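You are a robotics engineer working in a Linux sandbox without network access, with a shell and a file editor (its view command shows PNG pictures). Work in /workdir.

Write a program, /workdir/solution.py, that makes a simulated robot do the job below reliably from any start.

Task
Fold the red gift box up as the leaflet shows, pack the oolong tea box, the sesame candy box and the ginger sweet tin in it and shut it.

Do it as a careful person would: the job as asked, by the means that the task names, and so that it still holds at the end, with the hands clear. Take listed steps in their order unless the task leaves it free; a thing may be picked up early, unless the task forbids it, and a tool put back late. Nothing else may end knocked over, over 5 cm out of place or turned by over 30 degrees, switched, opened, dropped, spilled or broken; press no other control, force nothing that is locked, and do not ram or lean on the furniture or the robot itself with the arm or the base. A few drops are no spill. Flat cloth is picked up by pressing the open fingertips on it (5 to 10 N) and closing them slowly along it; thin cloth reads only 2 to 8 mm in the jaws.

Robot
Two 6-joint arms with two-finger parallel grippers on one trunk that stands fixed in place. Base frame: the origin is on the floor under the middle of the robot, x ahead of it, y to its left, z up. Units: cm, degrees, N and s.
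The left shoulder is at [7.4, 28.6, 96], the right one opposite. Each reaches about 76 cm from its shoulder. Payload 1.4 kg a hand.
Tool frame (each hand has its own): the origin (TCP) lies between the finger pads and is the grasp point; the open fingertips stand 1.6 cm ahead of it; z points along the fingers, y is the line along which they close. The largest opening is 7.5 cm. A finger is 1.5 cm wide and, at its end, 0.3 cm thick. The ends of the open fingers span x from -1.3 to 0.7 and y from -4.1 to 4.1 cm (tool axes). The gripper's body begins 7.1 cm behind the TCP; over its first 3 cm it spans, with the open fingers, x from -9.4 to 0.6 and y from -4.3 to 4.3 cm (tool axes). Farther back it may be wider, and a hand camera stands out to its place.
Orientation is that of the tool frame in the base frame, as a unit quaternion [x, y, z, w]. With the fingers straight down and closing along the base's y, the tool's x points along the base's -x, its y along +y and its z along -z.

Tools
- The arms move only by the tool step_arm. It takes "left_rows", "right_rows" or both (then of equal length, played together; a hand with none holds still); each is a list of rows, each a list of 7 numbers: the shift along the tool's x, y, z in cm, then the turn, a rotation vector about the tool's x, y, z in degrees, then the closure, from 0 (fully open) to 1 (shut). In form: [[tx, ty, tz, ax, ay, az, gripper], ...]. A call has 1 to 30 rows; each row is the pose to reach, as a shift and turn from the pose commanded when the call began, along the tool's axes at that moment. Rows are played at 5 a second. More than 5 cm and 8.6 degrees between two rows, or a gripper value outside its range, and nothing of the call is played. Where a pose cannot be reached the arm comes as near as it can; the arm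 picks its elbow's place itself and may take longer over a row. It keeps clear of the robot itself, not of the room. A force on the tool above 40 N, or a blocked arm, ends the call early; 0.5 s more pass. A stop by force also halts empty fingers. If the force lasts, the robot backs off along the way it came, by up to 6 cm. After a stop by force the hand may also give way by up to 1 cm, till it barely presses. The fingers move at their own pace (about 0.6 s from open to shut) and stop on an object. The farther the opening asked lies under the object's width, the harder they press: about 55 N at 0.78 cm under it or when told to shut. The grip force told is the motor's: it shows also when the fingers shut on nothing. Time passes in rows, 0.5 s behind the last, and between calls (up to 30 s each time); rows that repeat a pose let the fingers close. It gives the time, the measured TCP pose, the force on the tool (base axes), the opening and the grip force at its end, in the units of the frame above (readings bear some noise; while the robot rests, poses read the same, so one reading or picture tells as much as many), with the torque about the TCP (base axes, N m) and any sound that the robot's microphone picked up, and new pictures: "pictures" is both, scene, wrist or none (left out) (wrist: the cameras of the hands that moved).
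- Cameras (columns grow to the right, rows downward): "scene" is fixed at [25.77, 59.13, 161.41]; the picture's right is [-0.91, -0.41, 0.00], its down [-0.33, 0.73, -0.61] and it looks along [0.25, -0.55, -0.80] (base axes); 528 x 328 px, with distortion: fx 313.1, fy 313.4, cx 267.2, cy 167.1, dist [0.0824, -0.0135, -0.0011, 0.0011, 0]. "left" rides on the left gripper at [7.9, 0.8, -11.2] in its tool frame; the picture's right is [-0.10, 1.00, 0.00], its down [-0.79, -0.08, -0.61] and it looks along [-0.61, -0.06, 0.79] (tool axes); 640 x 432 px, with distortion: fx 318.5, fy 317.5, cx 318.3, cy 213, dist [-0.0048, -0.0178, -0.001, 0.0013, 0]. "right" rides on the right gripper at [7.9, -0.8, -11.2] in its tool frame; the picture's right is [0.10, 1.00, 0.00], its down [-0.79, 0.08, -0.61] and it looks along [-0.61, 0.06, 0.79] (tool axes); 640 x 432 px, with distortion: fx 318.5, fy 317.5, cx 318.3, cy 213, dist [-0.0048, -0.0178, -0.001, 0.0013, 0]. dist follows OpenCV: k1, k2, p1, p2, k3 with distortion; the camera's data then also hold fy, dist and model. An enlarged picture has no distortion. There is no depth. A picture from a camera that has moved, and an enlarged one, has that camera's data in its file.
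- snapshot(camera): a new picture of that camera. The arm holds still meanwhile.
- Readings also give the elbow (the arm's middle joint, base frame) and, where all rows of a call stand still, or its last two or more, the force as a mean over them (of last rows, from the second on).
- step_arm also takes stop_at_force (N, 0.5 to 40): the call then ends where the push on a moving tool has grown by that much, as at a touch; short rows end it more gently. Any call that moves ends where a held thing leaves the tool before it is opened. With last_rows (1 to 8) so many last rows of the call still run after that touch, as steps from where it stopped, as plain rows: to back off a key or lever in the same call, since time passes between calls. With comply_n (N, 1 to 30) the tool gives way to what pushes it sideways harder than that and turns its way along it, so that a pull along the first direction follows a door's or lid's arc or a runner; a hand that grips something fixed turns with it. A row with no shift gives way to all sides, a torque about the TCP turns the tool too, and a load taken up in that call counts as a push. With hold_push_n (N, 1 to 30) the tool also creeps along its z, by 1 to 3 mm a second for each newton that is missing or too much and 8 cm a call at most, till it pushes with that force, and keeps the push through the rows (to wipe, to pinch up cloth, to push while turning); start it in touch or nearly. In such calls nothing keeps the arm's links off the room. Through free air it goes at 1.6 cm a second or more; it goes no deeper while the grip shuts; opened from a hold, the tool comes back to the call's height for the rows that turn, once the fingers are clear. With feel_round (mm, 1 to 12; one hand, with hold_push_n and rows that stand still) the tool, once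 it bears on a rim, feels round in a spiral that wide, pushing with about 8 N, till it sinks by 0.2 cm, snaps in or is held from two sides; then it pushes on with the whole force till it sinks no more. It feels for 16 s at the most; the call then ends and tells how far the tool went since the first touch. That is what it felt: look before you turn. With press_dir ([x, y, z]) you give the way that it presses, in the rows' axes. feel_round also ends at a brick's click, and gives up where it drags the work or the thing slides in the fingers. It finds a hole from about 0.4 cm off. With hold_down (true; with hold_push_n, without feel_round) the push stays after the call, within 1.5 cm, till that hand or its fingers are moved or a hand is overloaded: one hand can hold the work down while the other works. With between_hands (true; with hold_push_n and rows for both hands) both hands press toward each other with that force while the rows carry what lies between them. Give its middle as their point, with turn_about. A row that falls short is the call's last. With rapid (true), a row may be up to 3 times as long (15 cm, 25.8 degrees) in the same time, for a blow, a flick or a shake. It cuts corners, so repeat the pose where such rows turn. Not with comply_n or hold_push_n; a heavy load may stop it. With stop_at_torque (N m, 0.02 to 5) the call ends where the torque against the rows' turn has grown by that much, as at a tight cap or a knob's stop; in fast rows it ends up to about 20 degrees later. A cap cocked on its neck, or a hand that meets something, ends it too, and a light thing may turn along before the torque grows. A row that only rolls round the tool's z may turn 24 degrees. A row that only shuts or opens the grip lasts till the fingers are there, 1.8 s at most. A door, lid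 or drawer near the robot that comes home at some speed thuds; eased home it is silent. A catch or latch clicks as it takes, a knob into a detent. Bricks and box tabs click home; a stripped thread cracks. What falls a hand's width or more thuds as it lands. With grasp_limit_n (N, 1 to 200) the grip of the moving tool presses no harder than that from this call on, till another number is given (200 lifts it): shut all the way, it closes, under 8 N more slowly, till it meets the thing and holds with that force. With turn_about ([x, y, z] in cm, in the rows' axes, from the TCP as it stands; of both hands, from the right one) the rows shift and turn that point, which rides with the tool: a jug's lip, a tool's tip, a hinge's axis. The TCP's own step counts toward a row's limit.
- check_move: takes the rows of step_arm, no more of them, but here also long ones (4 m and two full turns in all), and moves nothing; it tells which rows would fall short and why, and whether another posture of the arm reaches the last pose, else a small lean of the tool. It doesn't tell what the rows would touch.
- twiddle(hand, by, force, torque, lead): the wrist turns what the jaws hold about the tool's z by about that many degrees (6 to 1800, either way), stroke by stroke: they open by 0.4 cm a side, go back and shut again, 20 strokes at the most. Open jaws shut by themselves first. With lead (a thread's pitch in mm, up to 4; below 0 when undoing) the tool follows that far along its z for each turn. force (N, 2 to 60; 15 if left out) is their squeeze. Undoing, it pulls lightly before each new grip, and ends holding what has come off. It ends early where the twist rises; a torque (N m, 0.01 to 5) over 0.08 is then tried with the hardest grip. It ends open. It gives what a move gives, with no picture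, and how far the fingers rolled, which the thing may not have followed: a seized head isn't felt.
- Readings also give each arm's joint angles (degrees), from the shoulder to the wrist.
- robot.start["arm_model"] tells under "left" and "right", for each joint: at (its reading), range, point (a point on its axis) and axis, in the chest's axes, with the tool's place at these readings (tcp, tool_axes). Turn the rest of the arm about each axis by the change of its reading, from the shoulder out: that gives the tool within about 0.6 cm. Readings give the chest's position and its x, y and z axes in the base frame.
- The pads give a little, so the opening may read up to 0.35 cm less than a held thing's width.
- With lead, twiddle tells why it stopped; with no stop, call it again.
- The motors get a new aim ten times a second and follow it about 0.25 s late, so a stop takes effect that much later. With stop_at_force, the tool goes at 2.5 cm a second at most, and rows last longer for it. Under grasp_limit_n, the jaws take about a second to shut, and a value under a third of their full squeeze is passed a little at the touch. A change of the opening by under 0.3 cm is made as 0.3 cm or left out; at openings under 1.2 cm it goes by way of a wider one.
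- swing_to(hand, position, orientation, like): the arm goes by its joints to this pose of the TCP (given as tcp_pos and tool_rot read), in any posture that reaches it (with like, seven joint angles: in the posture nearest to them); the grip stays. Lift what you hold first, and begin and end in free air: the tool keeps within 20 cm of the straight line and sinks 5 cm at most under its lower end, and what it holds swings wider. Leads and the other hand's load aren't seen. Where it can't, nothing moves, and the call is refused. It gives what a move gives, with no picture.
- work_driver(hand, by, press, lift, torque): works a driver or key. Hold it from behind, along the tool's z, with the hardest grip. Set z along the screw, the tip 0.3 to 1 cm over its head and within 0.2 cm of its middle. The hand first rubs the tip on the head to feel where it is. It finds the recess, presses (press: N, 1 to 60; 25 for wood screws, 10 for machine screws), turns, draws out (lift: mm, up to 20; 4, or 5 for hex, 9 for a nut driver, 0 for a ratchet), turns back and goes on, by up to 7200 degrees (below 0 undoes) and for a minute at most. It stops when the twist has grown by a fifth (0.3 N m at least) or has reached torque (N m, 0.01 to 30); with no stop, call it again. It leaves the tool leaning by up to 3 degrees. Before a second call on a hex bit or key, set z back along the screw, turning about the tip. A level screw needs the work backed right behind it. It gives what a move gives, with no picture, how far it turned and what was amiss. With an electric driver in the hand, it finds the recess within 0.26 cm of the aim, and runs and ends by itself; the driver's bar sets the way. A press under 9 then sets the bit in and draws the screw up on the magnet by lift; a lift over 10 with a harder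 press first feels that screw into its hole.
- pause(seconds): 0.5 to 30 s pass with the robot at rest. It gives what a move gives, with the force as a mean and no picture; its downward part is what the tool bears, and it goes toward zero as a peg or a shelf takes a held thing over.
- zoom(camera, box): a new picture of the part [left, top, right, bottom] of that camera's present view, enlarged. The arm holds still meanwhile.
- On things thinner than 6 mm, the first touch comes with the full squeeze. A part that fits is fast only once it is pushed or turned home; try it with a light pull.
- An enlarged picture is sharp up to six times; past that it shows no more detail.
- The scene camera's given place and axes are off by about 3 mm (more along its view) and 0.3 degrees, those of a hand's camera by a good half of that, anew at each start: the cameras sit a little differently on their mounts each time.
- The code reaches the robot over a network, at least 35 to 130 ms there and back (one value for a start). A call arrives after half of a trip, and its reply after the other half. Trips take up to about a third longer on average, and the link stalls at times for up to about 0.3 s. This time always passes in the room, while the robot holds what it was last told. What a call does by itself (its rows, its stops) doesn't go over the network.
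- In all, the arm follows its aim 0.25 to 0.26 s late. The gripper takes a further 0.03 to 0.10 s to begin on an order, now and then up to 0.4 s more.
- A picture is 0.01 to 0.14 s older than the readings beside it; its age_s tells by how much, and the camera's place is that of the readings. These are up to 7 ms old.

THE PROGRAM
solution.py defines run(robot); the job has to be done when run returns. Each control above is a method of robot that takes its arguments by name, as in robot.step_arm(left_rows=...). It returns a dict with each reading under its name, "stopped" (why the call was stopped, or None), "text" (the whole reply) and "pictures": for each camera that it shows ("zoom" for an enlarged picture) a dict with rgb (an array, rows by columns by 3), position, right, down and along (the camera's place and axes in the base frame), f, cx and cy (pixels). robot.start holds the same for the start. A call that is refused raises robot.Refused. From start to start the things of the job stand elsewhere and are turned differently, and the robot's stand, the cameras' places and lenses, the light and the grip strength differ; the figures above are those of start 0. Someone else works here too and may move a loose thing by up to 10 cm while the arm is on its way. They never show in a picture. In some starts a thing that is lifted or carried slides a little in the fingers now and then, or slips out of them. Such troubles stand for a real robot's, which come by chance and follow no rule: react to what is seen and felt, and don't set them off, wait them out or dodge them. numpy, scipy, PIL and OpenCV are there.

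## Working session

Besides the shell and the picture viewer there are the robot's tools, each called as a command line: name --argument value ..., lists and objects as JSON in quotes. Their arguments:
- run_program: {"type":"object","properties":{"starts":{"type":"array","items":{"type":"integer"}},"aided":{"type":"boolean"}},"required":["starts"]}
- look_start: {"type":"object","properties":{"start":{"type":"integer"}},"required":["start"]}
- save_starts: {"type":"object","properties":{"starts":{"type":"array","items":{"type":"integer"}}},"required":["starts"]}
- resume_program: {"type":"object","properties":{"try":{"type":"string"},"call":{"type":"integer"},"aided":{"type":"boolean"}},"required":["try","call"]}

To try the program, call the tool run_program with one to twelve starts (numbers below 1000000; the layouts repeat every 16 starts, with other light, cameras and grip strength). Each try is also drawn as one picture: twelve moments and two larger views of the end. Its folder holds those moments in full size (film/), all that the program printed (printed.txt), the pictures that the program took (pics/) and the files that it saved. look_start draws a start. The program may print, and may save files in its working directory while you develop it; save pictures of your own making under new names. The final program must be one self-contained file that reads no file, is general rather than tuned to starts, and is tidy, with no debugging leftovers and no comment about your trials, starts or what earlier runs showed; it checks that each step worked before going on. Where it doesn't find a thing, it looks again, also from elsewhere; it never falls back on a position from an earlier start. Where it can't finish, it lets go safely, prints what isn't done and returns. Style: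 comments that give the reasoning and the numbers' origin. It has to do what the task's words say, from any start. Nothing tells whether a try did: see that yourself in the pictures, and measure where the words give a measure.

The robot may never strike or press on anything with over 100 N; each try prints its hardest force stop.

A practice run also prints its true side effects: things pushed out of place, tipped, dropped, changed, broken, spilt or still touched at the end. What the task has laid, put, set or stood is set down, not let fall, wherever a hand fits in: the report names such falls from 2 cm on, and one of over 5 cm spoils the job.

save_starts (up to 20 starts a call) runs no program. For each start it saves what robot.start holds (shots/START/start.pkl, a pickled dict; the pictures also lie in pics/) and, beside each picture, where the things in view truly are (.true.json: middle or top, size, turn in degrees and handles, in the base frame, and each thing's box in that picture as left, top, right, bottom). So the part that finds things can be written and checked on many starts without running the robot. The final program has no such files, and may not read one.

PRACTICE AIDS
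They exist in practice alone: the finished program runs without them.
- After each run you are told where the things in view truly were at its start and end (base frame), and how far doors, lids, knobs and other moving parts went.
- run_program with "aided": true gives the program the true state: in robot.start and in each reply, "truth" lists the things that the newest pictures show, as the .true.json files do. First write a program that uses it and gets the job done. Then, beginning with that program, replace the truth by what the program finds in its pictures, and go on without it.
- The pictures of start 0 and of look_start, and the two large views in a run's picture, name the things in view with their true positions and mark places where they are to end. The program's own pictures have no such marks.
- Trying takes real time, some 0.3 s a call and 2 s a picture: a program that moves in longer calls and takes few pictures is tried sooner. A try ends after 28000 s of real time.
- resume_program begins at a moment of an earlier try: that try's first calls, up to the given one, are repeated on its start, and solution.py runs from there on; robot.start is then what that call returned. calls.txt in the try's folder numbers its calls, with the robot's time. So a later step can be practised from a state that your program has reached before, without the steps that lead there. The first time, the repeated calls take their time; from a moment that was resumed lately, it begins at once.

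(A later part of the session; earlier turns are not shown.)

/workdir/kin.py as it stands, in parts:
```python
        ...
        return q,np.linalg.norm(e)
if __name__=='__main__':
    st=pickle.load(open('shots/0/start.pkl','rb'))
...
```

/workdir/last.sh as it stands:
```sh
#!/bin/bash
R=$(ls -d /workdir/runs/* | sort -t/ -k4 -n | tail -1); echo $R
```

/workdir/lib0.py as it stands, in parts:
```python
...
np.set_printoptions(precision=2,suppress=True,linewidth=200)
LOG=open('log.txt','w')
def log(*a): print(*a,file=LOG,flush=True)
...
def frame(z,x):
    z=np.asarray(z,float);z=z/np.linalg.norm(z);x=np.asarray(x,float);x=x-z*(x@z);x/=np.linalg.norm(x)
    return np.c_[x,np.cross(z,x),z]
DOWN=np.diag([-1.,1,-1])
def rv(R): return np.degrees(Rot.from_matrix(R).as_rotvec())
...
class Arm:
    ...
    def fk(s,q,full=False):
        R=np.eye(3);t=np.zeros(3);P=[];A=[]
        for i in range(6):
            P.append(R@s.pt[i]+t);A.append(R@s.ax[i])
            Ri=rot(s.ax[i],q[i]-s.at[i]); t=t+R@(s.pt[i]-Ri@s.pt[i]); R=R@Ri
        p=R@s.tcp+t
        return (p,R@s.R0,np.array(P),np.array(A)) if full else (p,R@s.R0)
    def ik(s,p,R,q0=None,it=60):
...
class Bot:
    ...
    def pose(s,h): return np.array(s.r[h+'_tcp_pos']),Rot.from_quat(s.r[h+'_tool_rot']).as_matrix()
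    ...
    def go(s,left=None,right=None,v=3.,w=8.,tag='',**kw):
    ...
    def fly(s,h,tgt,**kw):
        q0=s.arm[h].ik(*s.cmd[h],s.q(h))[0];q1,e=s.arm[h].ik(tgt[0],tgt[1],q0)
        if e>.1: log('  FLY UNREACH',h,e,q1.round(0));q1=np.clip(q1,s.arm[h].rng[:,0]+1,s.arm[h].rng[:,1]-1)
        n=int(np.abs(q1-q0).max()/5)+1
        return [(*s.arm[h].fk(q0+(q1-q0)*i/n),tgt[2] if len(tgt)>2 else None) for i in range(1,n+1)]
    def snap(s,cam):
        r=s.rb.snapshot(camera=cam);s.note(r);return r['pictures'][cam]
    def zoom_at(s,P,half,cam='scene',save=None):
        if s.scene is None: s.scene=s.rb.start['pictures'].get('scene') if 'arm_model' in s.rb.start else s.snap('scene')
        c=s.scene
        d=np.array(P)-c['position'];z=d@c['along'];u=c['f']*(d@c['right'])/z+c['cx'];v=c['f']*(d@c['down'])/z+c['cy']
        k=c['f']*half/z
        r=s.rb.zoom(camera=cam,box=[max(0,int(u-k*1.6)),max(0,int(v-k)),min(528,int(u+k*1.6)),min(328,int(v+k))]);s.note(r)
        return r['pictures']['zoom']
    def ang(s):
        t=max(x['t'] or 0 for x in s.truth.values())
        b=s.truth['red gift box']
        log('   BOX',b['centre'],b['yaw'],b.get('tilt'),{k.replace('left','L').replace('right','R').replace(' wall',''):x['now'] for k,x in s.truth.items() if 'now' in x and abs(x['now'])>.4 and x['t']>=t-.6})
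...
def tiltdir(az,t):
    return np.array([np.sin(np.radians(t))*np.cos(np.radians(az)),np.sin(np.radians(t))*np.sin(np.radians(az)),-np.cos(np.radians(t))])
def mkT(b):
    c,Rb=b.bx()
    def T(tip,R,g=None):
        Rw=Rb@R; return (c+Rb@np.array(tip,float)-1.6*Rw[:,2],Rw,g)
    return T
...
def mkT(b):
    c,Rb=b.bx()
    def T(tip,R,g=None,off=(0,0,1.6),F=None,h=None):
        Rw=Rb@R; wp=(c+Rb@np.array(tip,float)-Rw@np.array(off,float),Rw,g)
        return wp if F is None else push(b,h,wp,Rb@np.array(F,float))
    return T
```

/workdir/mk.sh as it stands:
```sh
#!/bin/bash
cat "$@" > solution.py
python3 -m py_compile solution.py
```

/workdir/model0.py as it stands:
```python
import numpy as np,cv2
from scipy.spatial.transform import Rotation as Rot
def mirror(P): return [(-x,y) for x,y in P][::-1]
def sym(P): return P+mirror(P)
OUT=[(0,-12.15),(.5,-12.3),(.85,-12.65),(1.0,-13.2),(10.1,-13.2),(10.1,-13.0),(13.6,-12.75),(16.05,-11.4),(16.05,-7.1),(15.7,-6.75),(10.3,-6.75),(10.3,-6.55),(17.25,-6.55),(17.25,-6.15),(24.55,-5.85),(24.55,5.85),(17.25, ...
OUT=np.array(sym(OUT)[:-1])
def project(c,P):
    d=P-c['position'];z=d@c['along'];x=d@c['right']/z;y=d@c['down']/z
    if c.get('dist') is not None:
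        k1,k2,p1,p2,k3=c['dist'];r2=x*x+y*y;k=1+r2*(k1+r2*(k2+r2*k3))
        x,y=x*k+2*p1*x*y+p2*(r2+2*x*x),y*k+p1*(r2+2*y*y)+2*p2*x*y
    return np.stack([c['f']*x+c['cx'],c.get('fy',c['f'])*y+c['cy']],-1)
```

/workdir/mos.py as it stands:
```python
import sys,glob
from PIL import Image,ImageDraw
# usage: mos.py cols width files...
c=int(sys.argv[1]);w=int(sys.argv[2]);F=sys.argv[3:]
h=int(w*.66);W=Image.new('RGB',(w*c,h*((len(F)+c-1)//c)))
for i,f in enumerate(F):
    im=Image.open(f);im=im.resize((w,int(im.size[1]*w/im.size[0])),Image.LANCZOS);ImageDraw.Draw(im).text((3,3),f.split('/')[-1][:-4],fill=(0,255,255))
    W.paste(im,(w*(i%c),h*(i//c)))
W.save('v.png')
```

View /workdir/start0/pics/000_scene.png

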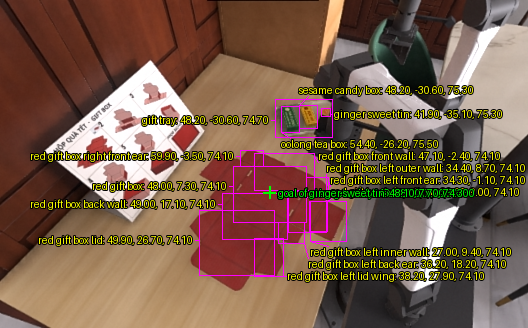

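View /workdir/leaf_all.png

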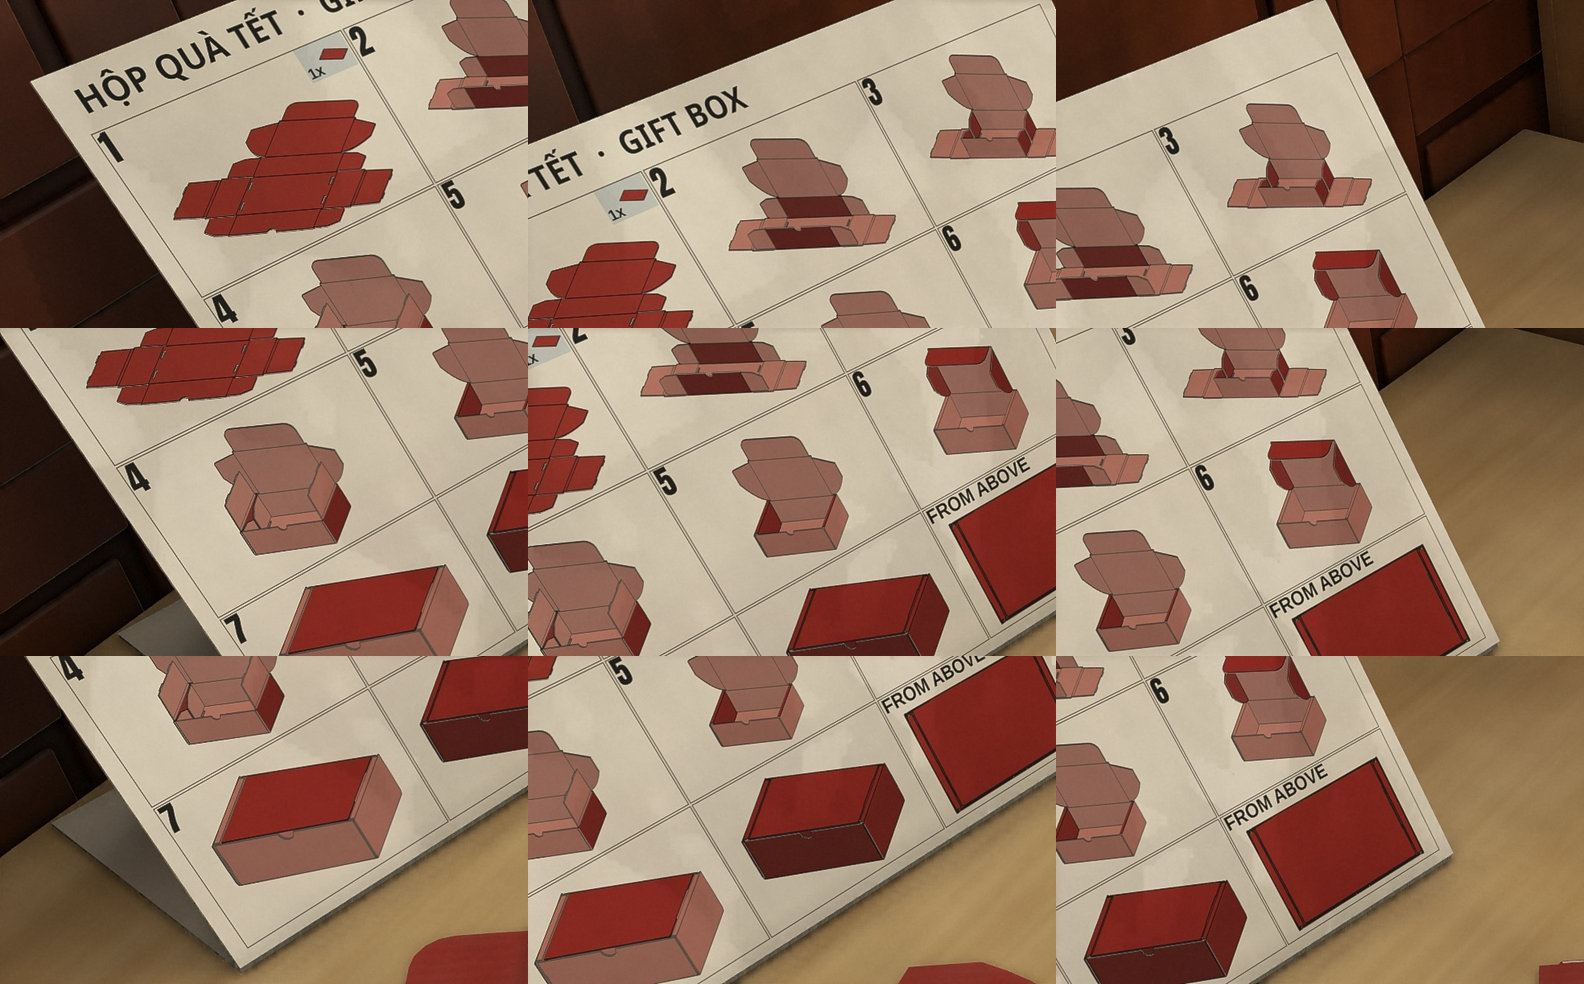

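View /workdir/rect.png

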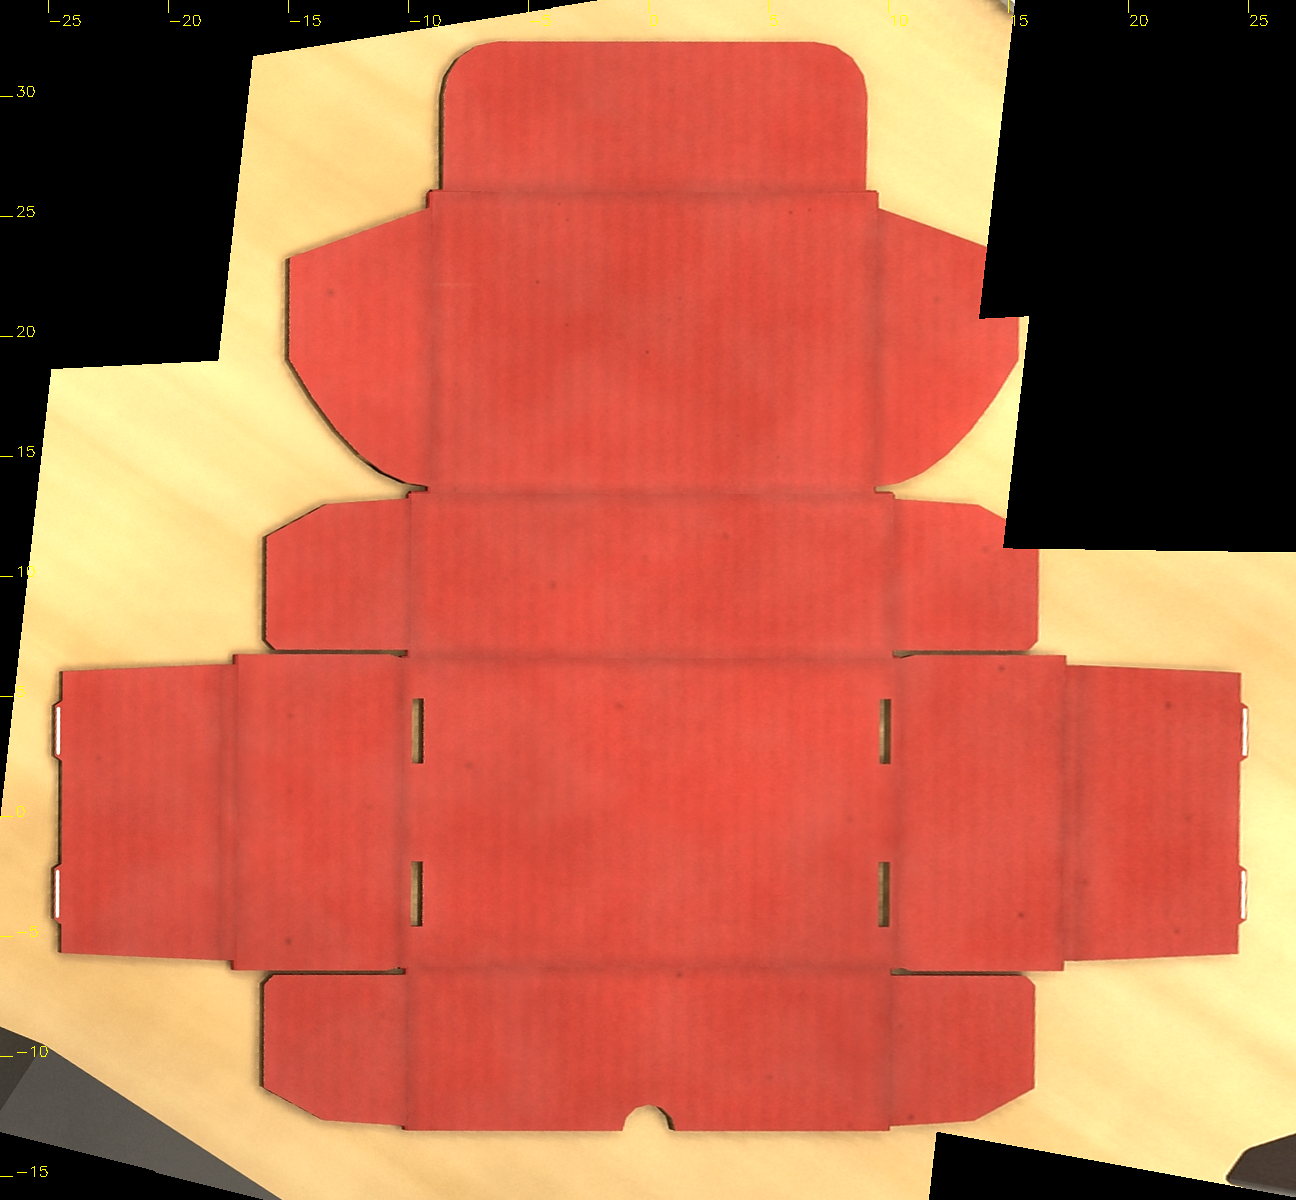

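```bash
cd /workdir && cat > e6.py <<'EOF'
def run(robot):
    b=Bot(robot);T=mkT(b)
    RH=frame(tiltdir(165,40),[0,1,0])
    X=-4
    def L(y,z,F=None,t=6,g=0):
        RL=frame(tiltdir(90,t),[-1,0,0]); s=-np.sign(RL[1,1])
        return T([X,y,z],RL,g,(0,s*(3.75*(1-g)+.05),1.6),F,'left')
    A=lambda:b.truth['front wall']['now']
    b.go(left=b.fly('left',L(-14.7,6)),tag='L')
    b.go(right=b.fly('right',T([3,0,6],RH,1)),tag='R')
    b.go(right=[T([3,0,.6],RH,1)])
    b.go(right=[T([3,0,.6],RH,1,F=[0,0,-16],h='right')],v=.5,tag='hold')
    b.go(left=[L(-14.7,2),L(-14.5,.1),L(-14.5,.1,[0,0,-2.5])],v=1,tag='land')
    N=8
    b.go(left=[L(-13.2,.1,[0,1.5,-2]),L(-13.2,.1,[0,N,-1.5])],v=.4,tag='push',pictures='wrist');b.ang()
    b.zoom_at(T([0,-5,6],RH)[0],16)
    for a in(4,8,14,22,32,45):
        c,s_=np.cos(np.radians(a)),np.sin(np.radians(a));n=N*(1-a/70);t=min(2,a/8)
        b.go(left=[L(-6.4-6.8*c,.1+6.8*s_,[0,n*c+t*s_,-n*s_+t*c],6+a/3)],v=.4,pictures='wrist',tag='a%d'%a);b.ang()
    b.go(left=[L(-13,4.5,t=15),L(-14,3,t=10)],v=1,pictures='wrist');b.ang()
    if A()<10:return
    for y in(-8,-6.4,-5.5,-4.5,-3.5,-2.5):
        b.go(left=[L(y-2,3,t=10),L(y,3,t=10)],v=1,pictures='wrist',tag='y%g'%y);a1=A()
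        b.go(left=[L(-12,3,t=10)],v=1.5,pictures='wrist');a2=A()
        robot.pause(seconds=10);b.snap('left');log('held',a1,'free',a2,'later',A())
    b.zoom_at(T([0,-5,6],RH)[0],16);b.ang()
EOF
./mk.sh lib0.py e6.py
```

```text
(no output)
```

run_program --starts '[5]' --aided true

```text
start 5: the program ran to its end; ended at 24 s after 15 calls; force stops 0; side effects: none; picture: runs/017_start5/film.png
truly, at the start (base frame, cm): red gift box middle [40.8, 11.5, 74.1], turned -77.0 degrees; oolong tea box middle [40.5, -36.4, 75.5], turned 5.0 degrees; red gift box inside top [41.2, 11.6, 74.3], turned -77.0 degrees; sesame candy box middle [39.8, -28.9, 75.3], turned 5.0 degrees; ginger sweet tin middle [39.1, -21.1, 75.3], turned 5.0 degrees; red gift box front wall middle [31.3, 9.3, 74.1], turned to 0.0 degrees (shut 90.0, open 0.0); red gift box right front ear middle [34.3, -3.2, 74.1], turned to -0.0 degrees (shut 90.0, open 0.0); red gift box right outer wall middle [43.9, -1.9, 74.1], turned to 0.0 degrees (shut 90.0, open 0.0); red gift box left front ear middle [28.5, 21.8, 74.1], turned to -0.0 degrees (shut 90.0, open 0.0); red gift box right wall top middle [44.7, -5.6, 74.1], turned to 0.0 degrees (shut 90.0, open 0.0); red gift box right inner wall middle [45.6, -9.1, 74.1], turned to 0.0 degrees (shut 90.0, open 0.0); red gift box left outer wall middle [37.7, 24.9, 74.1], turned to 0.0 degrees (shut 90.0, open 0.0); gift tray middle [39.8, -28.9, 74.7], turned 5.0 degrees; red gift box back wall middle [50.3, 13.7, 74.1], turned to -0.0 degrees (shut 90.0, open 0.0); red gift box right back ear middle [53.1, 1.1, 74.1], turned to 0.0 degrees (shut 90.0, open 0.0); red gift box left wall top middle [36.8, 28.5, 74.1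], turned to 0.0 degrees (shut 90.0, open 0.0)
truly, at the end (base frame, cm): red gift box middle [42.5, 11.5, 74.2], turned -77.0 degrees; oolong tea box middle [40.5, -36.4, 75.5], turned 5.0 degrees; red gift box inside top [42.9, 11.6, 74.3], turned -77.0 degrees; ginger sweet tin middle [39.1, -21.1, 75.3], turned 5.0 degrees; red gift box front wall middle [33.0, 9.3, 74.2], turned to -0.0 degrees (shut 90.0, open 0.0); red gift box right front ear middle [36.0, -3.2, 74.2], turned to 0.0 degrees (shut 90.0, open 0.0); red gift box left front ear middle [30.2, 21.9, 74.2], turned to 0.0 degrees (shut 90.0, open 0.0); red gift box right outer wall middle [45.7, -1.9, 74.2], turned to 0.0 degrees (shut 90.0, open 0.0); red gift box left outer wall middle [39.4, 24.9, 74.2], turned to 0.0 degrees (shut 90.0, open 0.0); red gift box right wall top middle [46.5, -5.5, 74.2], turned to 0.0 degrees (shut 90.0, open 0.0); red gift box right inner wall middle [47.3, -9.1, 74.2], turned to 0.0 degrees (shut 90.0, open 0.0); red gift box left wall top middle [38.6, 28.5, 74.2], turned to 0.0 degrees (shut 90.0, open 0.0); red gift box back wall middle [52.1, 13.7, 74.1], turned to -0.0 degrees (shut 90.0, open 0.0); red gift box left inner wall middle [37.7, 32.1, 74.2], turned to 0.0 degrees (shut 90.0, open 0.0); red gift box right back ear middle [54.9, 1.2, 74.2], turned to 0.0 degrees (shut 90.0, open 0.0); red gift box left back ear middle [49.0, 26.2, 74.2], turned to 0.0 degrees (shut 90.0, open 0.0)
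truly, parts that move: red gift box front wall turns from 90 (shut) to 0 (open) degrees: 0 at the start, 0 to 0 on the way, -0 at the end; red gift box right front ear turns from 90 (shut) to 0 (open) degrees: -0 at the start, -0 to -0 on the way, 0 at the end; red gift box right outer wall turns from 90 (shut) to 0 (open) degrees: 0 at the start, 0 to 0 on the way, 0 at the end; red gift box left front ear turns from 90 (shut) to 0 (open) degrees: -0 at the start, -0 to -0 on the way, 0 at the end; red gift box right wall top turns from 90 (shut) to 0 (open) degrees: 0 at the start, 0 to 0 on the way, 0 at the end; red gift box right inner wall turns from 90 (shut) to 0 (open) degrees: 0 at the start, 0 to 0 on the way, 0 at the end; red gift box left outer wall turns from 90 (shut) to 0 (open) degrees: 0 at the start, 0 to 0 on the way, 0 at the end; red gift box back wall turns from 90 (shut) to 0 (open) degrees: -0 at the start, -0 to -0 on the way, -0 at the end
```

```bash
cd /workdir && R=$(./last.sh); cat $R/log.txt | cut -c1-260; ls $R/pics | grep -v json | tr '\n' ' '
```

```text
L t 3.8 l at [28.95 12.86 81.94] err [-0.15 -0.04 -0.05] [0.2 0.1 0.3] F [ 0.6 -1.9 -0.6] w 7.49
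  FLY UNREACH right 34.61935705141334 [ 37.  38. 119.  -5.  60. 118.]
R t 7.2 r at [35.84  1.54 84.6 ] err [ 1.54 -4.39  4.89] [-11.9 -13.4  14.9] F [-0.1 -1.   1.3] w 0.0
    ['right hand out of reach, approached as far as the arm can: row 14 (row 14: the arm would meet the other arm; short by 0.4 cm and 1.0 degrees)']
  UNREACH  right 3 [37.33  3.14 82.26] e 1.2 [ 33.  33. 112.  16.  65. 118.]
    ['right hand out of reach, approached as far as the arm can: row 1 (row 1: the arm would meet the other arm; short by 0.8 cm and 8.0 degrees)']
  UNREACH hold right 7 [36.13  1.53 80.61] e 1.05 [ 35.  31. 117.  13.  71. 118.]
hold t 10.4 r at [35.59  1.62 83.05] err [ 5.76  1.73 14.7 ] [  7.7 -17.9  20.7] F [-1.3 -1.1  0.8] w 0.0
land t 11.6 l at [29.02 12.74 80.42] err [ 0.01 -0.24  4.66] [-0.2 -1.1  0.2] F [0.7 0.  0.1] w 7.49
    ['left hand out of reach, approached as far as the arm can: row 3 (row 3: the arm would meet the other arm; short by 0.7 cm and 0.0 degrees)']
push t 17.1 l at [34.49 12.99 76.96] err [-0.68  0.36 -0.24] [ 0.9  2.  -0.4] F [-2.6  1.4  0.3] w 7.49
   BOX [42.5, 11.5, 74.2] -77.0 0 {}
a4 t 18.1 l at [35.   12.95 77.56] err [ 0.06  0.29 -0.39] [ 0.4  1.  -0.1] F [ 0.3 -1.6 -1.9] w 7.49
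   BOX [42.5, 11.5, 74.2] -77.0 0 {}
a8 t 19.1 l at [34.69 12.83 78.19] err [ 0.07  0.13 -0.27] [ 0.2  0.8 -0.5] F [ 1.8 -1.  -0.2] w 7.49
   BOX [42.5, 11.5, 74.2] -77.0 0 {}
a14 t 20.3 l at [34.35 12.95 78.94] err [ 0.08  0.17 -0.31] [ 0.5  0.6 -0.1] F [ 2.1 -1.9 -0.9] w 7.49
   BOX [42.5, 11.5, 74.2] -77.0 0 {}
a22 t 21.5 l at [33.96 13.01 79.79] err [ 0.14  0.1  -0.35] [ 0.2  0.5 -0.3] F [ 1.2  0.4 -1.6] w 7.49
   BOX [42.5, 11.5, 74.2] -77.0 0 {}
a32 t 22.7 l at [33.53 13.17 80.83] err [ 0.12  0.06 -0.3 ] [ 0.3  0.7 -0.1] F [ 0.3  0.3 -1.2] w 7.49
   BOX [42.5, 11.5, 74.2] -77.0 0 {}
a45 t 23.5 l at [33.51 13.2  80.88] err [ 0.15 -0.19 -1.46] [-0.8  3.1 -0.2] F [ 0.2 -0.8 -0.6] w 7.49
    ['left hand out of reach, approached as far as the arm can: row 1 (row 1: the arm would meet the other arm; short by 0.3 cm and 1.0 degrees)']
   BOX [42.5, 11.5, 74.2] -77.0 0 {}
    ['left hand out of reach, approached as far as the arm can: row 1 (row 1: the arm would meet the other arm; short by 0.8 cm and 2.0 degrees)']
   BOX [42.5, 11.5, 74.2] -77.0 0 {}
000_left.png 000_right.png 000_scene.png 008_left.png 010_zoom.png 011_left.png 012_left.png 013_left.png 014_left.png 015_left.png 017_left.png 018_left.png 
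```

```bash
cd /workdir && R=$(./last.sh); python3 mos.py 2 700 $R/pics/010_zoom.png $R/pics/008_left.png $R/pics/000_scene.png $(ls $R/film/* | tail -1); ls $R/film; sed -n 1,80p kin.py | head -5; python3 - <<'EOF'
import pickle
s=pickle.load(open('shots/5/start.pkl','rb'))
print(s.keys())
EOF
```

```text
00_0s.png
01_0s.png
02_7s.png
03_7s.png
04_7s.png
05_17s.png
06_17s.png
07_23s.png
08_23s.png
09_23s.png
10_24s.png
11_24s.png
import numpy as np,pickle
from scipy.spatial.transform import Rotation as Rot
def rot(axis,deg):
    a=np.asarray(axis,float);a=a/np.linalg.norm(a);t=np.radians(deg)
    K=np.array([[0,-a[2],a[1]],[a[2],0,-a[0]],[-a[1],a[0],0]])
dict_keys(['stopped', 'text', 't', 'left_tcp_pos', 'left_tool_rot', 'left_force', 'left_torque', 'left_width', 'left_gripper_force', 'left_joint angles', 'left_elbow', 'right_tcp_pos', 'right_tool_rot', 'right_force', 'right_torque', 'right_width', 'right_gripper_force', 'right_joint angles', 'right_elbow', 'chest position', 'chest axes', 'pictures', 'arm_model'])
```

View /workdir/v.png

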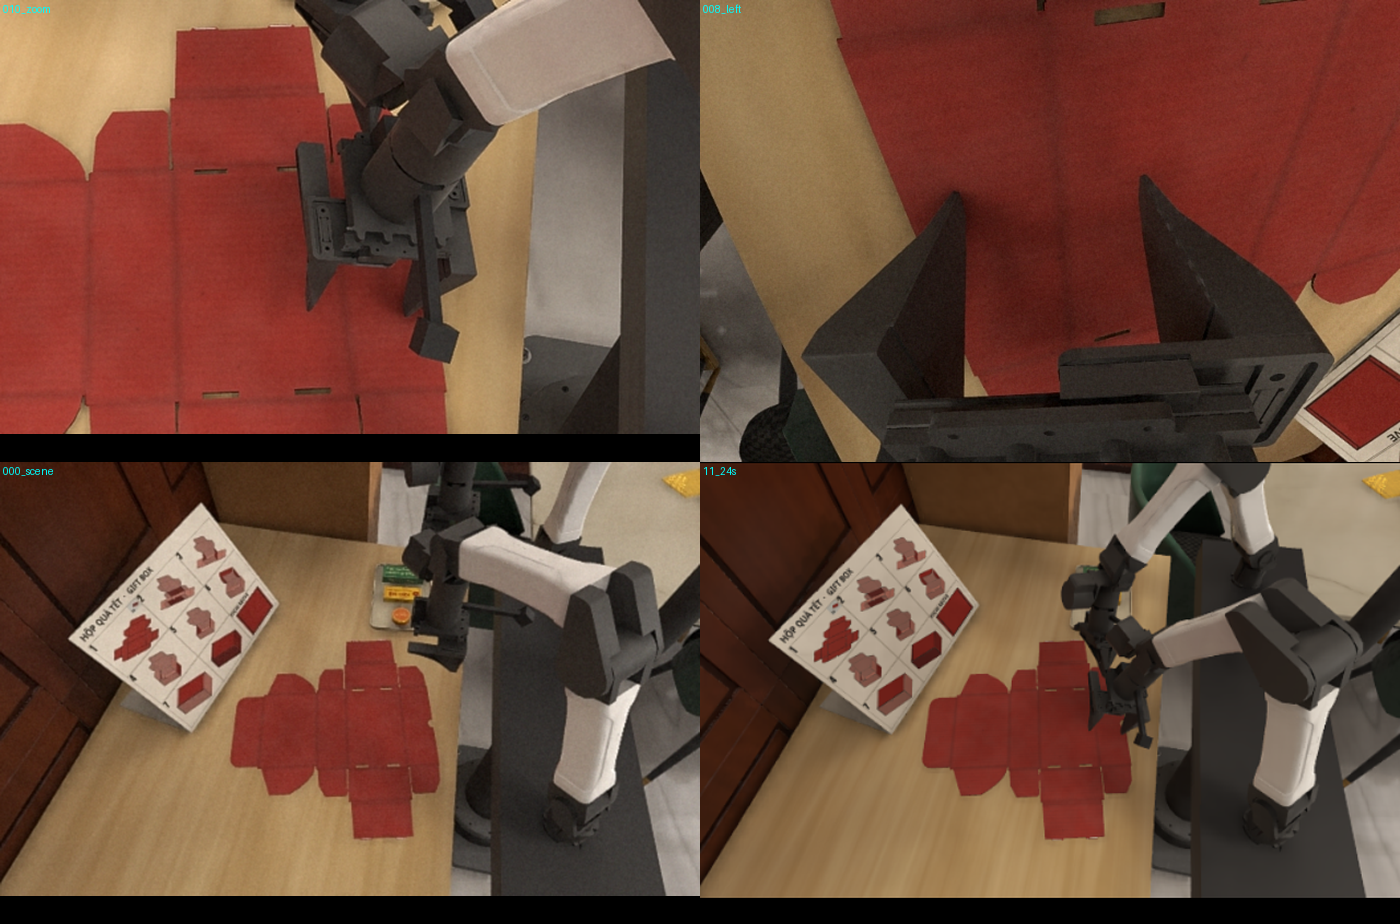

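```bash
cd /workdir && cat > e7.py <<'EOF'
def run(robot):
    import time
    b=Bot(robot);out=[]
    az=45;d=tiltdir(az,90)
    RC=frame(tiltdir(az,52),[0,0,-1])
    b.go(right=b.fly('right',(np.array([26,-12,108.]),RC,0)),tag='R')
    for xa,g in((135,0),(135,1),(225,0),(225,1)):
        R=frame([0,0,-1],tiltdir(xa,90))
        b.go(left=b.fly('left',(np.array([36,3,92.])+4*R[:,0],R,g)),tag='L');b.go(left=[(None,None,g)]*4)
        out.append((b.snap('right'),b.pose('left')))
    pickle.dump(out,open('views.pkl','wb'))
    b.go(right=b.fly('right',(np.array([30,-25,95.]),DOWN,0)),tag='R')
    b.go(left=b.fly('left',(np.array([30,35,95.]),DOWN,0)),tag='L')
    rg=np.random.default_rng(0);D=[];t0=time.time()
    def rows(h,W):
        p0,R0=b.cmd[h];return [[*map(float,R0.T@(p-p0)),*map(float,rv(R0.T@R)),float(g)] for p,R,g in W]
    def samp(h,p,away):
        for _ in range(200):
            R=frame(tiltdir(rg.uniform(0,360),rg.uniform(0,55)),tiltdir(rg.uniform(0,360),90))
            q,e=b.arm[h].ik(p,R,b.q(h));q2,e2=b.arm[h].ik(p+away,R,q)
            if e<.05 and e2<.05 and min((q-b.arm[h].rng[:,0]).min(),(b.arm[h].rng[:,1]-q).min(),(q2-b.arm[h].rng[:,0]).min(),(b.arm[h].rng[:,1]-q2).min())>4:return R,q,q2
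    def lead(h,q2,g):
        q0=b.q(h);return [(*b.arm[h].fk(q0+(q2-q0)*i/5),g) for i in range(1,6)]
    while len(D)<900 and time.time()-t0<500:
        W={};body=len(D)%4==3
        p=np.array([rg.uniform(30,48),rg.uniform(-5,25),rg.uniform(75,85)])
        ok=True
        for h,sg in(('left',1),('right',-1)):
            aw=np.array([rg.uniform(-5,5),sg*16,rg.uniform(0,4)]);pp=p+rg.uniform(-1,1,3)*[5,1,3]
            if body: pp=np.array([rg.uniform(16,20),sg*rg.uniform(-5,50),rg.uniform(75,90)]);aw=np.array([20,0,0])
            if body and (h=='left')!=(len(D)%8==3):continue
            s=samp(h,pp,aw)
            if s is None:ok=False;break
            g=int(rg.integers(2));W[h]=lead(h,s[2],g)+[(pp+aw*(1-i/25),s[0],g) for i in range(1,26)]
        if not ok:continue
        try:r=robot.check_move(**{h+'_rows':rows(h,W[h]) for h in W})
        except robot.Refused as e:r={'text':'REF '+str(e)}
        D.append((W,r['text']))
        if len(D)<6:log({k:v for k,v in r.items()})
    pickle.dump(D,open('probe.pkl','wb'));log(len(D),time.time()-t0)
EOF
./mk.sh lib0.py e7.py
```

```text
(no output)
```

run_program --starts '[4]'

```text
start 4: the program ran to its end; ended at 189 s after 915 calls; force stops 0; side effects: none; picture: runs/018_start4/film.png
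truly, at the start (base frame, cm): red gift box middle [36.2, 15.2, 74.1], turned -87.0 degrees; oolong tea box middle [56.4, -20.7, 75.5], turned 97.0 degrees; red gift box inside top [36.6, 15.2, 74.3], turned -87.0 degrees; sesame candy box middle [48.9, -21.7, 75.3], turned 97.0 degrees; ginger sweet tin middle [41.2, -22.7, 75.3], turned 97.0 degrees; red gift box front wall middle [26.4, 14.6, 74.1], turned to 0.0 degrees (shut 90.0, open 0.0); red gift box right front ear middle [27.2, 1.8, 74.1], turned to -0.0 degrees (shut 90.0, open 0.0); red gift box right outer wall middle [36.9, 1.4, 74.1], turned to 0.0 degrees (shut 90.0, open 0.0); red gift box left front ear middle [25.8, 27.5, 74.1], turned to -0.0 degrees (shut 90.0, open 0.0); red gift box back wall middle [46.0, 15.7, 74.1], turned to -0.0 degrees (shut 90.0, open 0.0); red gift box left outer wall middle [35.5, 28.9, 74.1], turned to 0.0 degrees (shut 90.0, open 0.0); red gift box right wall top middle [37.1, -2.3, 74.1], turned to 0.0 degrees (shut 90.0, open 0.0); red gift box right back ear middle [46.5, 2.8, 74.1], turned to 0.0 degrees (shut 90.0, open 0.0); red gift box left wall top middle [35.3, 32.6, 74.1], turned to 0.0 degrees (shut 90.0, open 0.0); red gift box right inner wall middle [37.3, -6.0, 74.1], turned to 0.0 degrees (shut 90.0, open 0.0); red gift box left back ear middle [45.2, 28.5, 74.1], turned to 0.0 degrees (shut 90.0, open 0.0)
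truly, at the end (base frame, cm): red gift box middle [36.2, 15.2, 74.1], turned -87.0 degrees; oolong tea box middle [56.4, -20.7, 75.5], turned 97.0 degrees; red gift box inside top [36.6, 15.2, 74.3], turned -87.0 degrees; sesame candy box middle [48.9, -21.7, 75.3], turned 97.0 degrees; ginger sweet tin middle [41.2, -22.7, 75.3], turned 97.0 degrees; red gift box left inner wall middle [35.1, 36.3, 74.1], turned to 0.0 degrees (shut 90.0, open 0.0); red gift box left wall top middle [35.3, 32.6, 74.1], turned to 0.0 degrees (shut 90.0, open 0.0); red gift box left outer wall middle [35.5, 28.9, 74.1], turned to 0.0 degrees (shut 90.0, open 0.0); red gift box left front ear middle [25.8, 27.5, 74.1], turned to -0.0 degrees (shut 90.0, open 0.0); red gift box left back ear middle [45.2, 28.5, 74.1], turned to 0.0 degrees (shut 90.0, open 0.0); gift tray middle [48.9, -21.7, 74.7], turned 97.0 degrees; red gift box right inner wall middle [37.3, -6.0, 74.1], turned to 0.0 degrees (shut 90.0, open 0.0); red gift box front wall middle [26.4, 14.6, 74.1], turned to 0.0 degrees (shut 90.0, open 0.0); red gift box right wall top middle [37.1, -2.3, 74.1], turned to 0.0 degrees (shut 90.0, open 0.0); red gift box back wall middle [46.0, 15.7, 74.1], turned to -0.0 degrees (shut 90.0, open 0.0); red gift box left lid wing middle [55.1, 27.9, 74.1], turned to 0.0 degrees (shut 90.0, open 0.0)
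truly, parts that move: red gift box front wall turns from 90 (shut) to 0 (open) degrees: 0 at the start, 0 to 0 on the way, 0 at the end; red gift box right front ear turns from 90 (shut) to 0 (open) degrees: -0 at the start, -0 to -0 on the way, -0 at the end; red gift box right outer wall turns from 90 (shut) to 0 (open) degrees: 0 at the start, 0 to 0 on the way, 0 at the end; red gift box left front ear turns from 90 (shut) to 0 (open) degrees: -0 at the start, -0 to -0 on the way, -0 at the end; red gift box back wall turns from 90 (shut) to 0 (open) degrees: -0 at the start, -0 to -0 on the way, -0 at the end; red gift box left outer wall turns from 90 (shut) to 0 (open) degrees: 0 at the start, 0 to 0 on the way, 0 at the end; red gift box right wall top turns from 90 (shut) to 0 (open) degrees: 0 at the start, 0 to 0 on the way, 0 at the end; red gift box right back ear turns from 90 (shut) to 0 (open) degrees: 0 at the start, 0 to 0 on the way, 0 at the end
```

```bash
cd /workdir && R=$(./last.sh); cat $R/log.txt | cut -c1-900; ls $R
```

```text
R t 3.8 r at [ 25.85 -12.31 107.89] err [-0.15 -0.31 -0.11] [-0.3  0.2 -0.1] F [ 1.8 -0.4  2.4] w 7.5
L t 5.7 l at [33.14  6.03 91.92] err [-0.03  0.2  -0.08] [-0.1 -0.1  0.6] F [-1.6  1.8 -0.2] w 7.5
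L t 8.3 l at [33.27  5.8  92.03] err [ 0.1  -0.03  0.03] [-0.2 -0.3  0.1] F [-1.   0.5  1.1] w 0.0
L t 13.9 l at [33.16  0.07 91.85] err [-0.01 -0.1  -0.15] [ 0.3 -0.  -0.2] F [ 0.6 -1.3  0.1] w 7.5
L t 16.5 l at [33.15  0.1  91.86] err [-0.02 -0.07 -0.14] [ 0.1  0.1 -0.1] F [ 0.7 -0.6  0.2] w 0.0
R t 21.6 r at [ 29.96 -24.94  95.01] err [-0.04  0.06  0.01] [0.3 0.  0.5] F [-2.5  1.  -0.3] w 7.5
L t 26.2 l at [30.27 34.98 95.06] err [ 0.27 -0.02  0.06] [0.2 0.1 0.1] F [ 1.8 -0.6  1.1] w 7.5
{'stopped': None, 'text': 'every row is in reach', 'every row is in reach': '', 'pictures': {}}
{'stopped': None, 'text': 'every row is in reach', 'every row is in reach': '', 'pictures': {}}
{'stopped': None, 'text': 'every row is in reach', 'every row is in reach': '', 'pictures': {}}
{'stopped': None, 'text': "left hand would fall short: row 19, 20, 21, 22, 23, 24, 25, 26, 27, 28, 29, 30 (row 19: the arm would meet the robot's body; short by 0.4 cm and 0.0 degrees; no clear posture reaches the last pose from here)", 'left hand would fall short': "row 19, 20, 21, 22, 23, 24, 25, 26, 27, 28, 29, 30 (row 19: the arm would meet the robot's body; short by 0.4 cm and 0.0 degrees; no clear posture reaches the last pose from here)", 'pictures': {}}
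{'stopped': None, 'text': 'every row is in reach', 'every row is in reach': '', 'pictures': {}}
900 309.87997007369995
calls.txt
film
film.png
log.txt
pics
printed.txt
probe.pkl
solution.py
views.pkl
```

```bash
cd /workdir && cp runs/018_start4/probe.pkl probe1.pkl && python3 - <<'EOF'
import pickle,re,collections,numpy as np,cv2
from model0 import project
D=pickle.load(open('probe1.pkl','rb'))
C=collections.Counter(re.sub(r'[\d.]+(, )?','',t)[:170] for W,t in D)
for k,v in C.most_common(12):print(v,k)
V=pickle.load(open('runs/018_start4/views.pkl','rb'))
ims=[]
for i,(c,(p,R)) in enumerate(V):
    s=16;a=np.arange(-16,14,1/s);z=np.arange(-30,4,1/s);A,Z=np.meshgrid(a,z)
    P=np.stack([A,0*A,Z],-1) if i<2 else np.stack([0*A-4,A+1,Z],-1)
    u=project(c,P@R.T+p).astype(np.float32)
    im=cv2.remap(c['rgb'],u[...,0],u[...,1],cv2.INTER_CUBIC);im=(255*(im/255)**.55).astype(np.uint8)
    print(R.T@(c['position']-p))
    for k in range(-15,14,5):
        kk=k if i<2 else k-1
        cv2.line(im,((kk+16)*s,0),((kk+16)*s,999),(0,255,255),1);cv2.putText(im,str(k),((kk+16)*s,12),0,.45,(255,255,0))
    for k in range(-25,4,5):cv2.line(im,(0,(k+30)*s),(999,(k+30)*s),(0,255,255),1);cv2.putText(im,str(k),(0,(k+30)*s),0,.45,(255,255,0))
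    ims.append(im)
cv2.imwrite('v.png',np.r_[np.c_['1',ims[0],ims[1]],np.c_['1',ims[2],ims[3]]][...,::-1])
EOF
```

```text
529 every row is in reach
103 left hand would fall short: row  (row : the arm would meet the other arm; short by  cm and  degrees; another posture of the arm reaches the last pose)
59 left hand would fall short: row  (row : the arm would meet the other arm; short by  cm and  degrees; another posture of the arm reaches the last pose)
right hand would fa
58 left hand would fall short: row  (row : the arm would meet the robot's body; short by  cm and  degrees; no clear posture reaches the last pose from here)
57 right hand would fall short: row  (row : the arm would meet the robot's body; short by  cm and  degrees; no clear posture reaches the last pose from here)
33 left hand would fall short: row  (row : the arm would meet the robot's body; short by  cm and  degrees; no clear posture reaches the last pose from here; it does with the
33 right hand would fall short: row  (row : the arm would meet the robot's body; short by  cm and  degrees; no clear posture reaches the last pose from here; it does with th
20 right hand would fall short: row  (row : the arm would meet the other arm; short by  cm and  degrees; another posture of the arm reaches the last pose)
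4 right hand would fall short: row  (row : the arm would meet the robot's body; short by  cm and  degrees; another posture of the arm reaches the last pose)
2 left hand would fall short: row  (row : the arm would meet the robot's body; short by  cm and  degrees; another posture of the arm reaches the last pose)
1 right hand would fall short: row  (row : the arm would meet the other arm; short by  cm and  degrees; no clear posture reaches the last pose from here; it does with the t
1 left hand would fall short: row  (row : the arm would meet the robot's body; short by  cm and  degrees; another posture of the arm reaches the last pose)
right hand would
[ -8.18721437 -31.92343058 -16.6437466 ]
[ -8.27821506 -31.76697408 -16.57220604]
[ 27.60528818  -4.27598837 -16.83798052]
[ 27.67438607  -4.25050147 -16.74116463]
```

View /workdir/v.png

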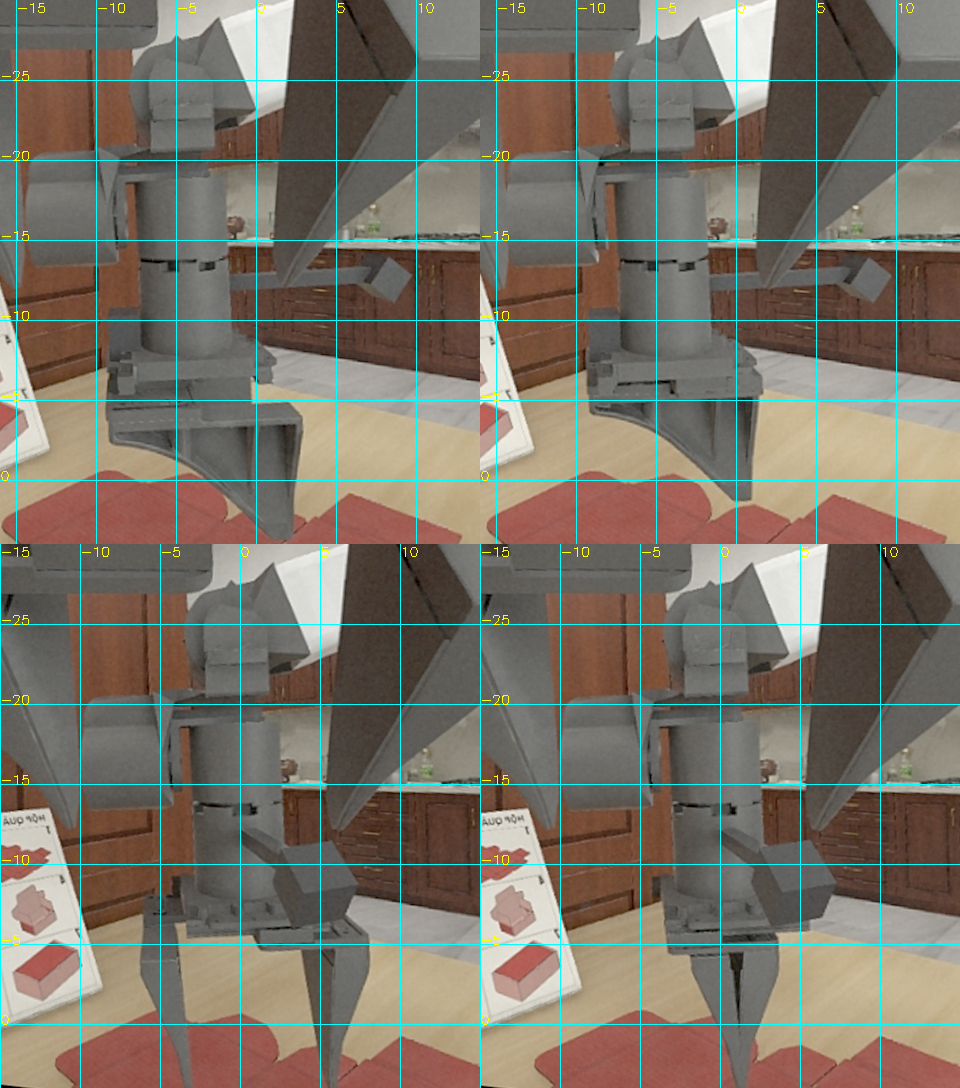

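```bash
cd /workdir
cat > coll.py <<'EOF'
import numpy as np,pickle,re
src=open('lib0.py').read().replace("LOG=open('log.txt','w')","import sys;LOG=sys.stdout");exec(src)
def hand_spheres(g,side=1):
    w=3.75*(1-g);S=[]
    for s in(1,-1):
        S+=[(.1,s*(w+.2),1.2,.45),(-.2,s*(w+.4),0,.8),(0,s*(w+.7),-1.8,1),(-2,s*(w+.5),-1.8,1),(0,s*(w+1.1),-4,1.2),(-2.5,s*(w+1),-4,1.2),(-5.3,s*(w+1),-4.2,1.2),(-8.2,s*(w+1),-4.9,1.1),(-8.2,s*(w+1),-7,1.1),(0,s*(w+1),-6,1.1)]
    S+=[(x,y,-6.8,1.5) for x in(-8,-4.2,-.3) for y in(-2.8,0,2.8)]
    S+=[(-4.4,0,z,3) for z in(-10,-13,-16,-18.5)]
    S+=[(8,.8*side,-12.3,1.8),(5,.5*side,-12.5,.7),(3,.3*side,-12.5,.7),(1,0,-12.5,.7)]
    return np.array(S)
def spheres(arm,q,g,side=1):
    p,R,P,A=arm.fk(q,True);H=hand_spheres(g,side);C=[np.c_[H[:,:3]@R.T+p,H[:,3]]]
    j6=p+R@[-4.4,0,-16.6];o=A[4]*np.sign((P[4]-j6)@A[4])
    C.append([[*(j6+o*k),3.1] for k in(5.5,7.8)])
    C.append([[*(P[3]+A[3]*k),3.2] for k in(-1.5,1.5)])
    up=np.cross(A[3],P[3]-P[2]);up*=np.sign(up[2])/np.linalg.norm(up)
    C.append([[*(P[2]+(P[3]-P[2])*t+up*4*(1-t)),3.3] for t in np.linspace(0,.85,7)])
    C.append([[*(P[1]+(P[2]-P[1])*t),3.5] for t in np.linspace(.3,1,6)])
    return np.vstack(C)
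def gap(S,T):
    d=np.linalg.norm(S[:,None,:3]-T[None,:,:3],axis=2)-S[:,None,3]-T[None,:,3];i,j=np.unravel_index(d.argmin(),d.shape);return d.min(),i,j
st=pickle.load(open('shots/4/start.pkl','rb'));ARM={h:Arm(st,h) for h in('left','right')};SIDE={'left':1,'right':-1}
if __name__=='__main__':
    D=pickle.load(open('probe1.pkl','rb'));B=[];G=[];FR=[]
    for W,t in D:
        m=[int(x) for x in re.findall(r'\(row (\d+):',t)];k=min(m)-1 if m else 29
        if k<6:continue
        S={}
        for h in W:
            q=ARM[h].at
            for j in list(range(5))+[k]:q=ARM[h].ik(*W[h][j][:2],q)[0]
            S[h]=spheres(ARM[h],q,W[h][k][2],SIDE[h])
        if len(W)==2 and 'body' not in t:(G if m else FR).append((*gap(S['left'],S['right']),W['left'][0][2]+W['right'][0][2]))
        if len(W)==1:B.append((bool(m),list(S.values())[0]))
    G=np.array(G);FR=np.array(FR)
    print('hit',np.percentile(G[:,0],[0,5,25,50,75,95,100]),'free',np.percentile(FR[:,0],[0,5,25,50]))
    print(G[np.argsort(-G[:,0])[:12]].T);print(FR[np.argsort(FR[:,0])[:12]].T)
    pickle.dump(B,open('body.pkl','wb'))
    for zlo,zhi in((0,200),(80,95),(84,92),(70,90),(86,92)):
        v=[]
        for hit,S in B:
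            S=S[:-13];dz=np.maximum(0,np.maximum(zlo-S[:,2],S[:,2]-zhi));d=np.hypot(np.maximum(S[:,0]-12,0),dz)-S[:,3];v.append((hit,d.min()))
        v=np.array(v);print(zlo,zhi,np.percentile(v[v[:,0]>0,1],[0,5,25,50,75,95,100]),np.percentile(v[v[:,0]==0,1],[0,5,25]))
EOF
python3 coll.py
```

```text
hit [-3.13 -2.44 -1.59 -0.95 -0.27  0.93  1.91] free [-5.73 -4.86 -3.37 -2.04]
[[ 1.91  1.83  1.78  1.72  1.72  1.7   1.58  1.34  1.32  0.93  0.92  0.72]
 [32.   26.   38.   38.   20.   37.   38.   31.   26.   39.   38.   39.  ]
 [22.   38.   25.   30.   38.   22.   33.   33.   38.   38.   38.   38.  ]
 [ 1.    1.    1.    1.    2.    2.    2.    0.    2.    1.    1.    1.  ]]
[[-5.73 -5.72 -5.62 -5.55 -5.53 -5.51 -5.5  -5.45 -5.42 -5.38 -5.34 -5.23]
 [30.   47.   39.   37.   31.   31.   46.   47.   32.   29.   47.   37.  ]
 [29.   40.   40.   32.   32.   38.   46.   45.   38.   30.   47.   38.  ]
 [ 1.    0.    1.    1.    1.    0.    1.    1.    2.    1.    1.    0.  ]]
0 200 [-3.2  -3.2  -0.99  1.86  3.66  5.69  6.8 ] [-3.2 -3.2 -1.8]
80 95 [-2.89 -1.8  -0.04  2.39  3.91  5.82  7.08] [-3.2  -2.69 -1.8 ]
84 92 [-1.8  -1.7   0.91  2.83  4.15  5.85  7.22] [-3.17 -1.8  -1.43]
70 90 [-1.8  -0.72  1.77  3.37  4.19  6.08  6.8 ] [-3.   -1.8  -0.74]
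86 92 [-1.8  -1.7   0.91  2.85  4.2   6.09  7.32] [-3.17 -1.8  -1.43]
```

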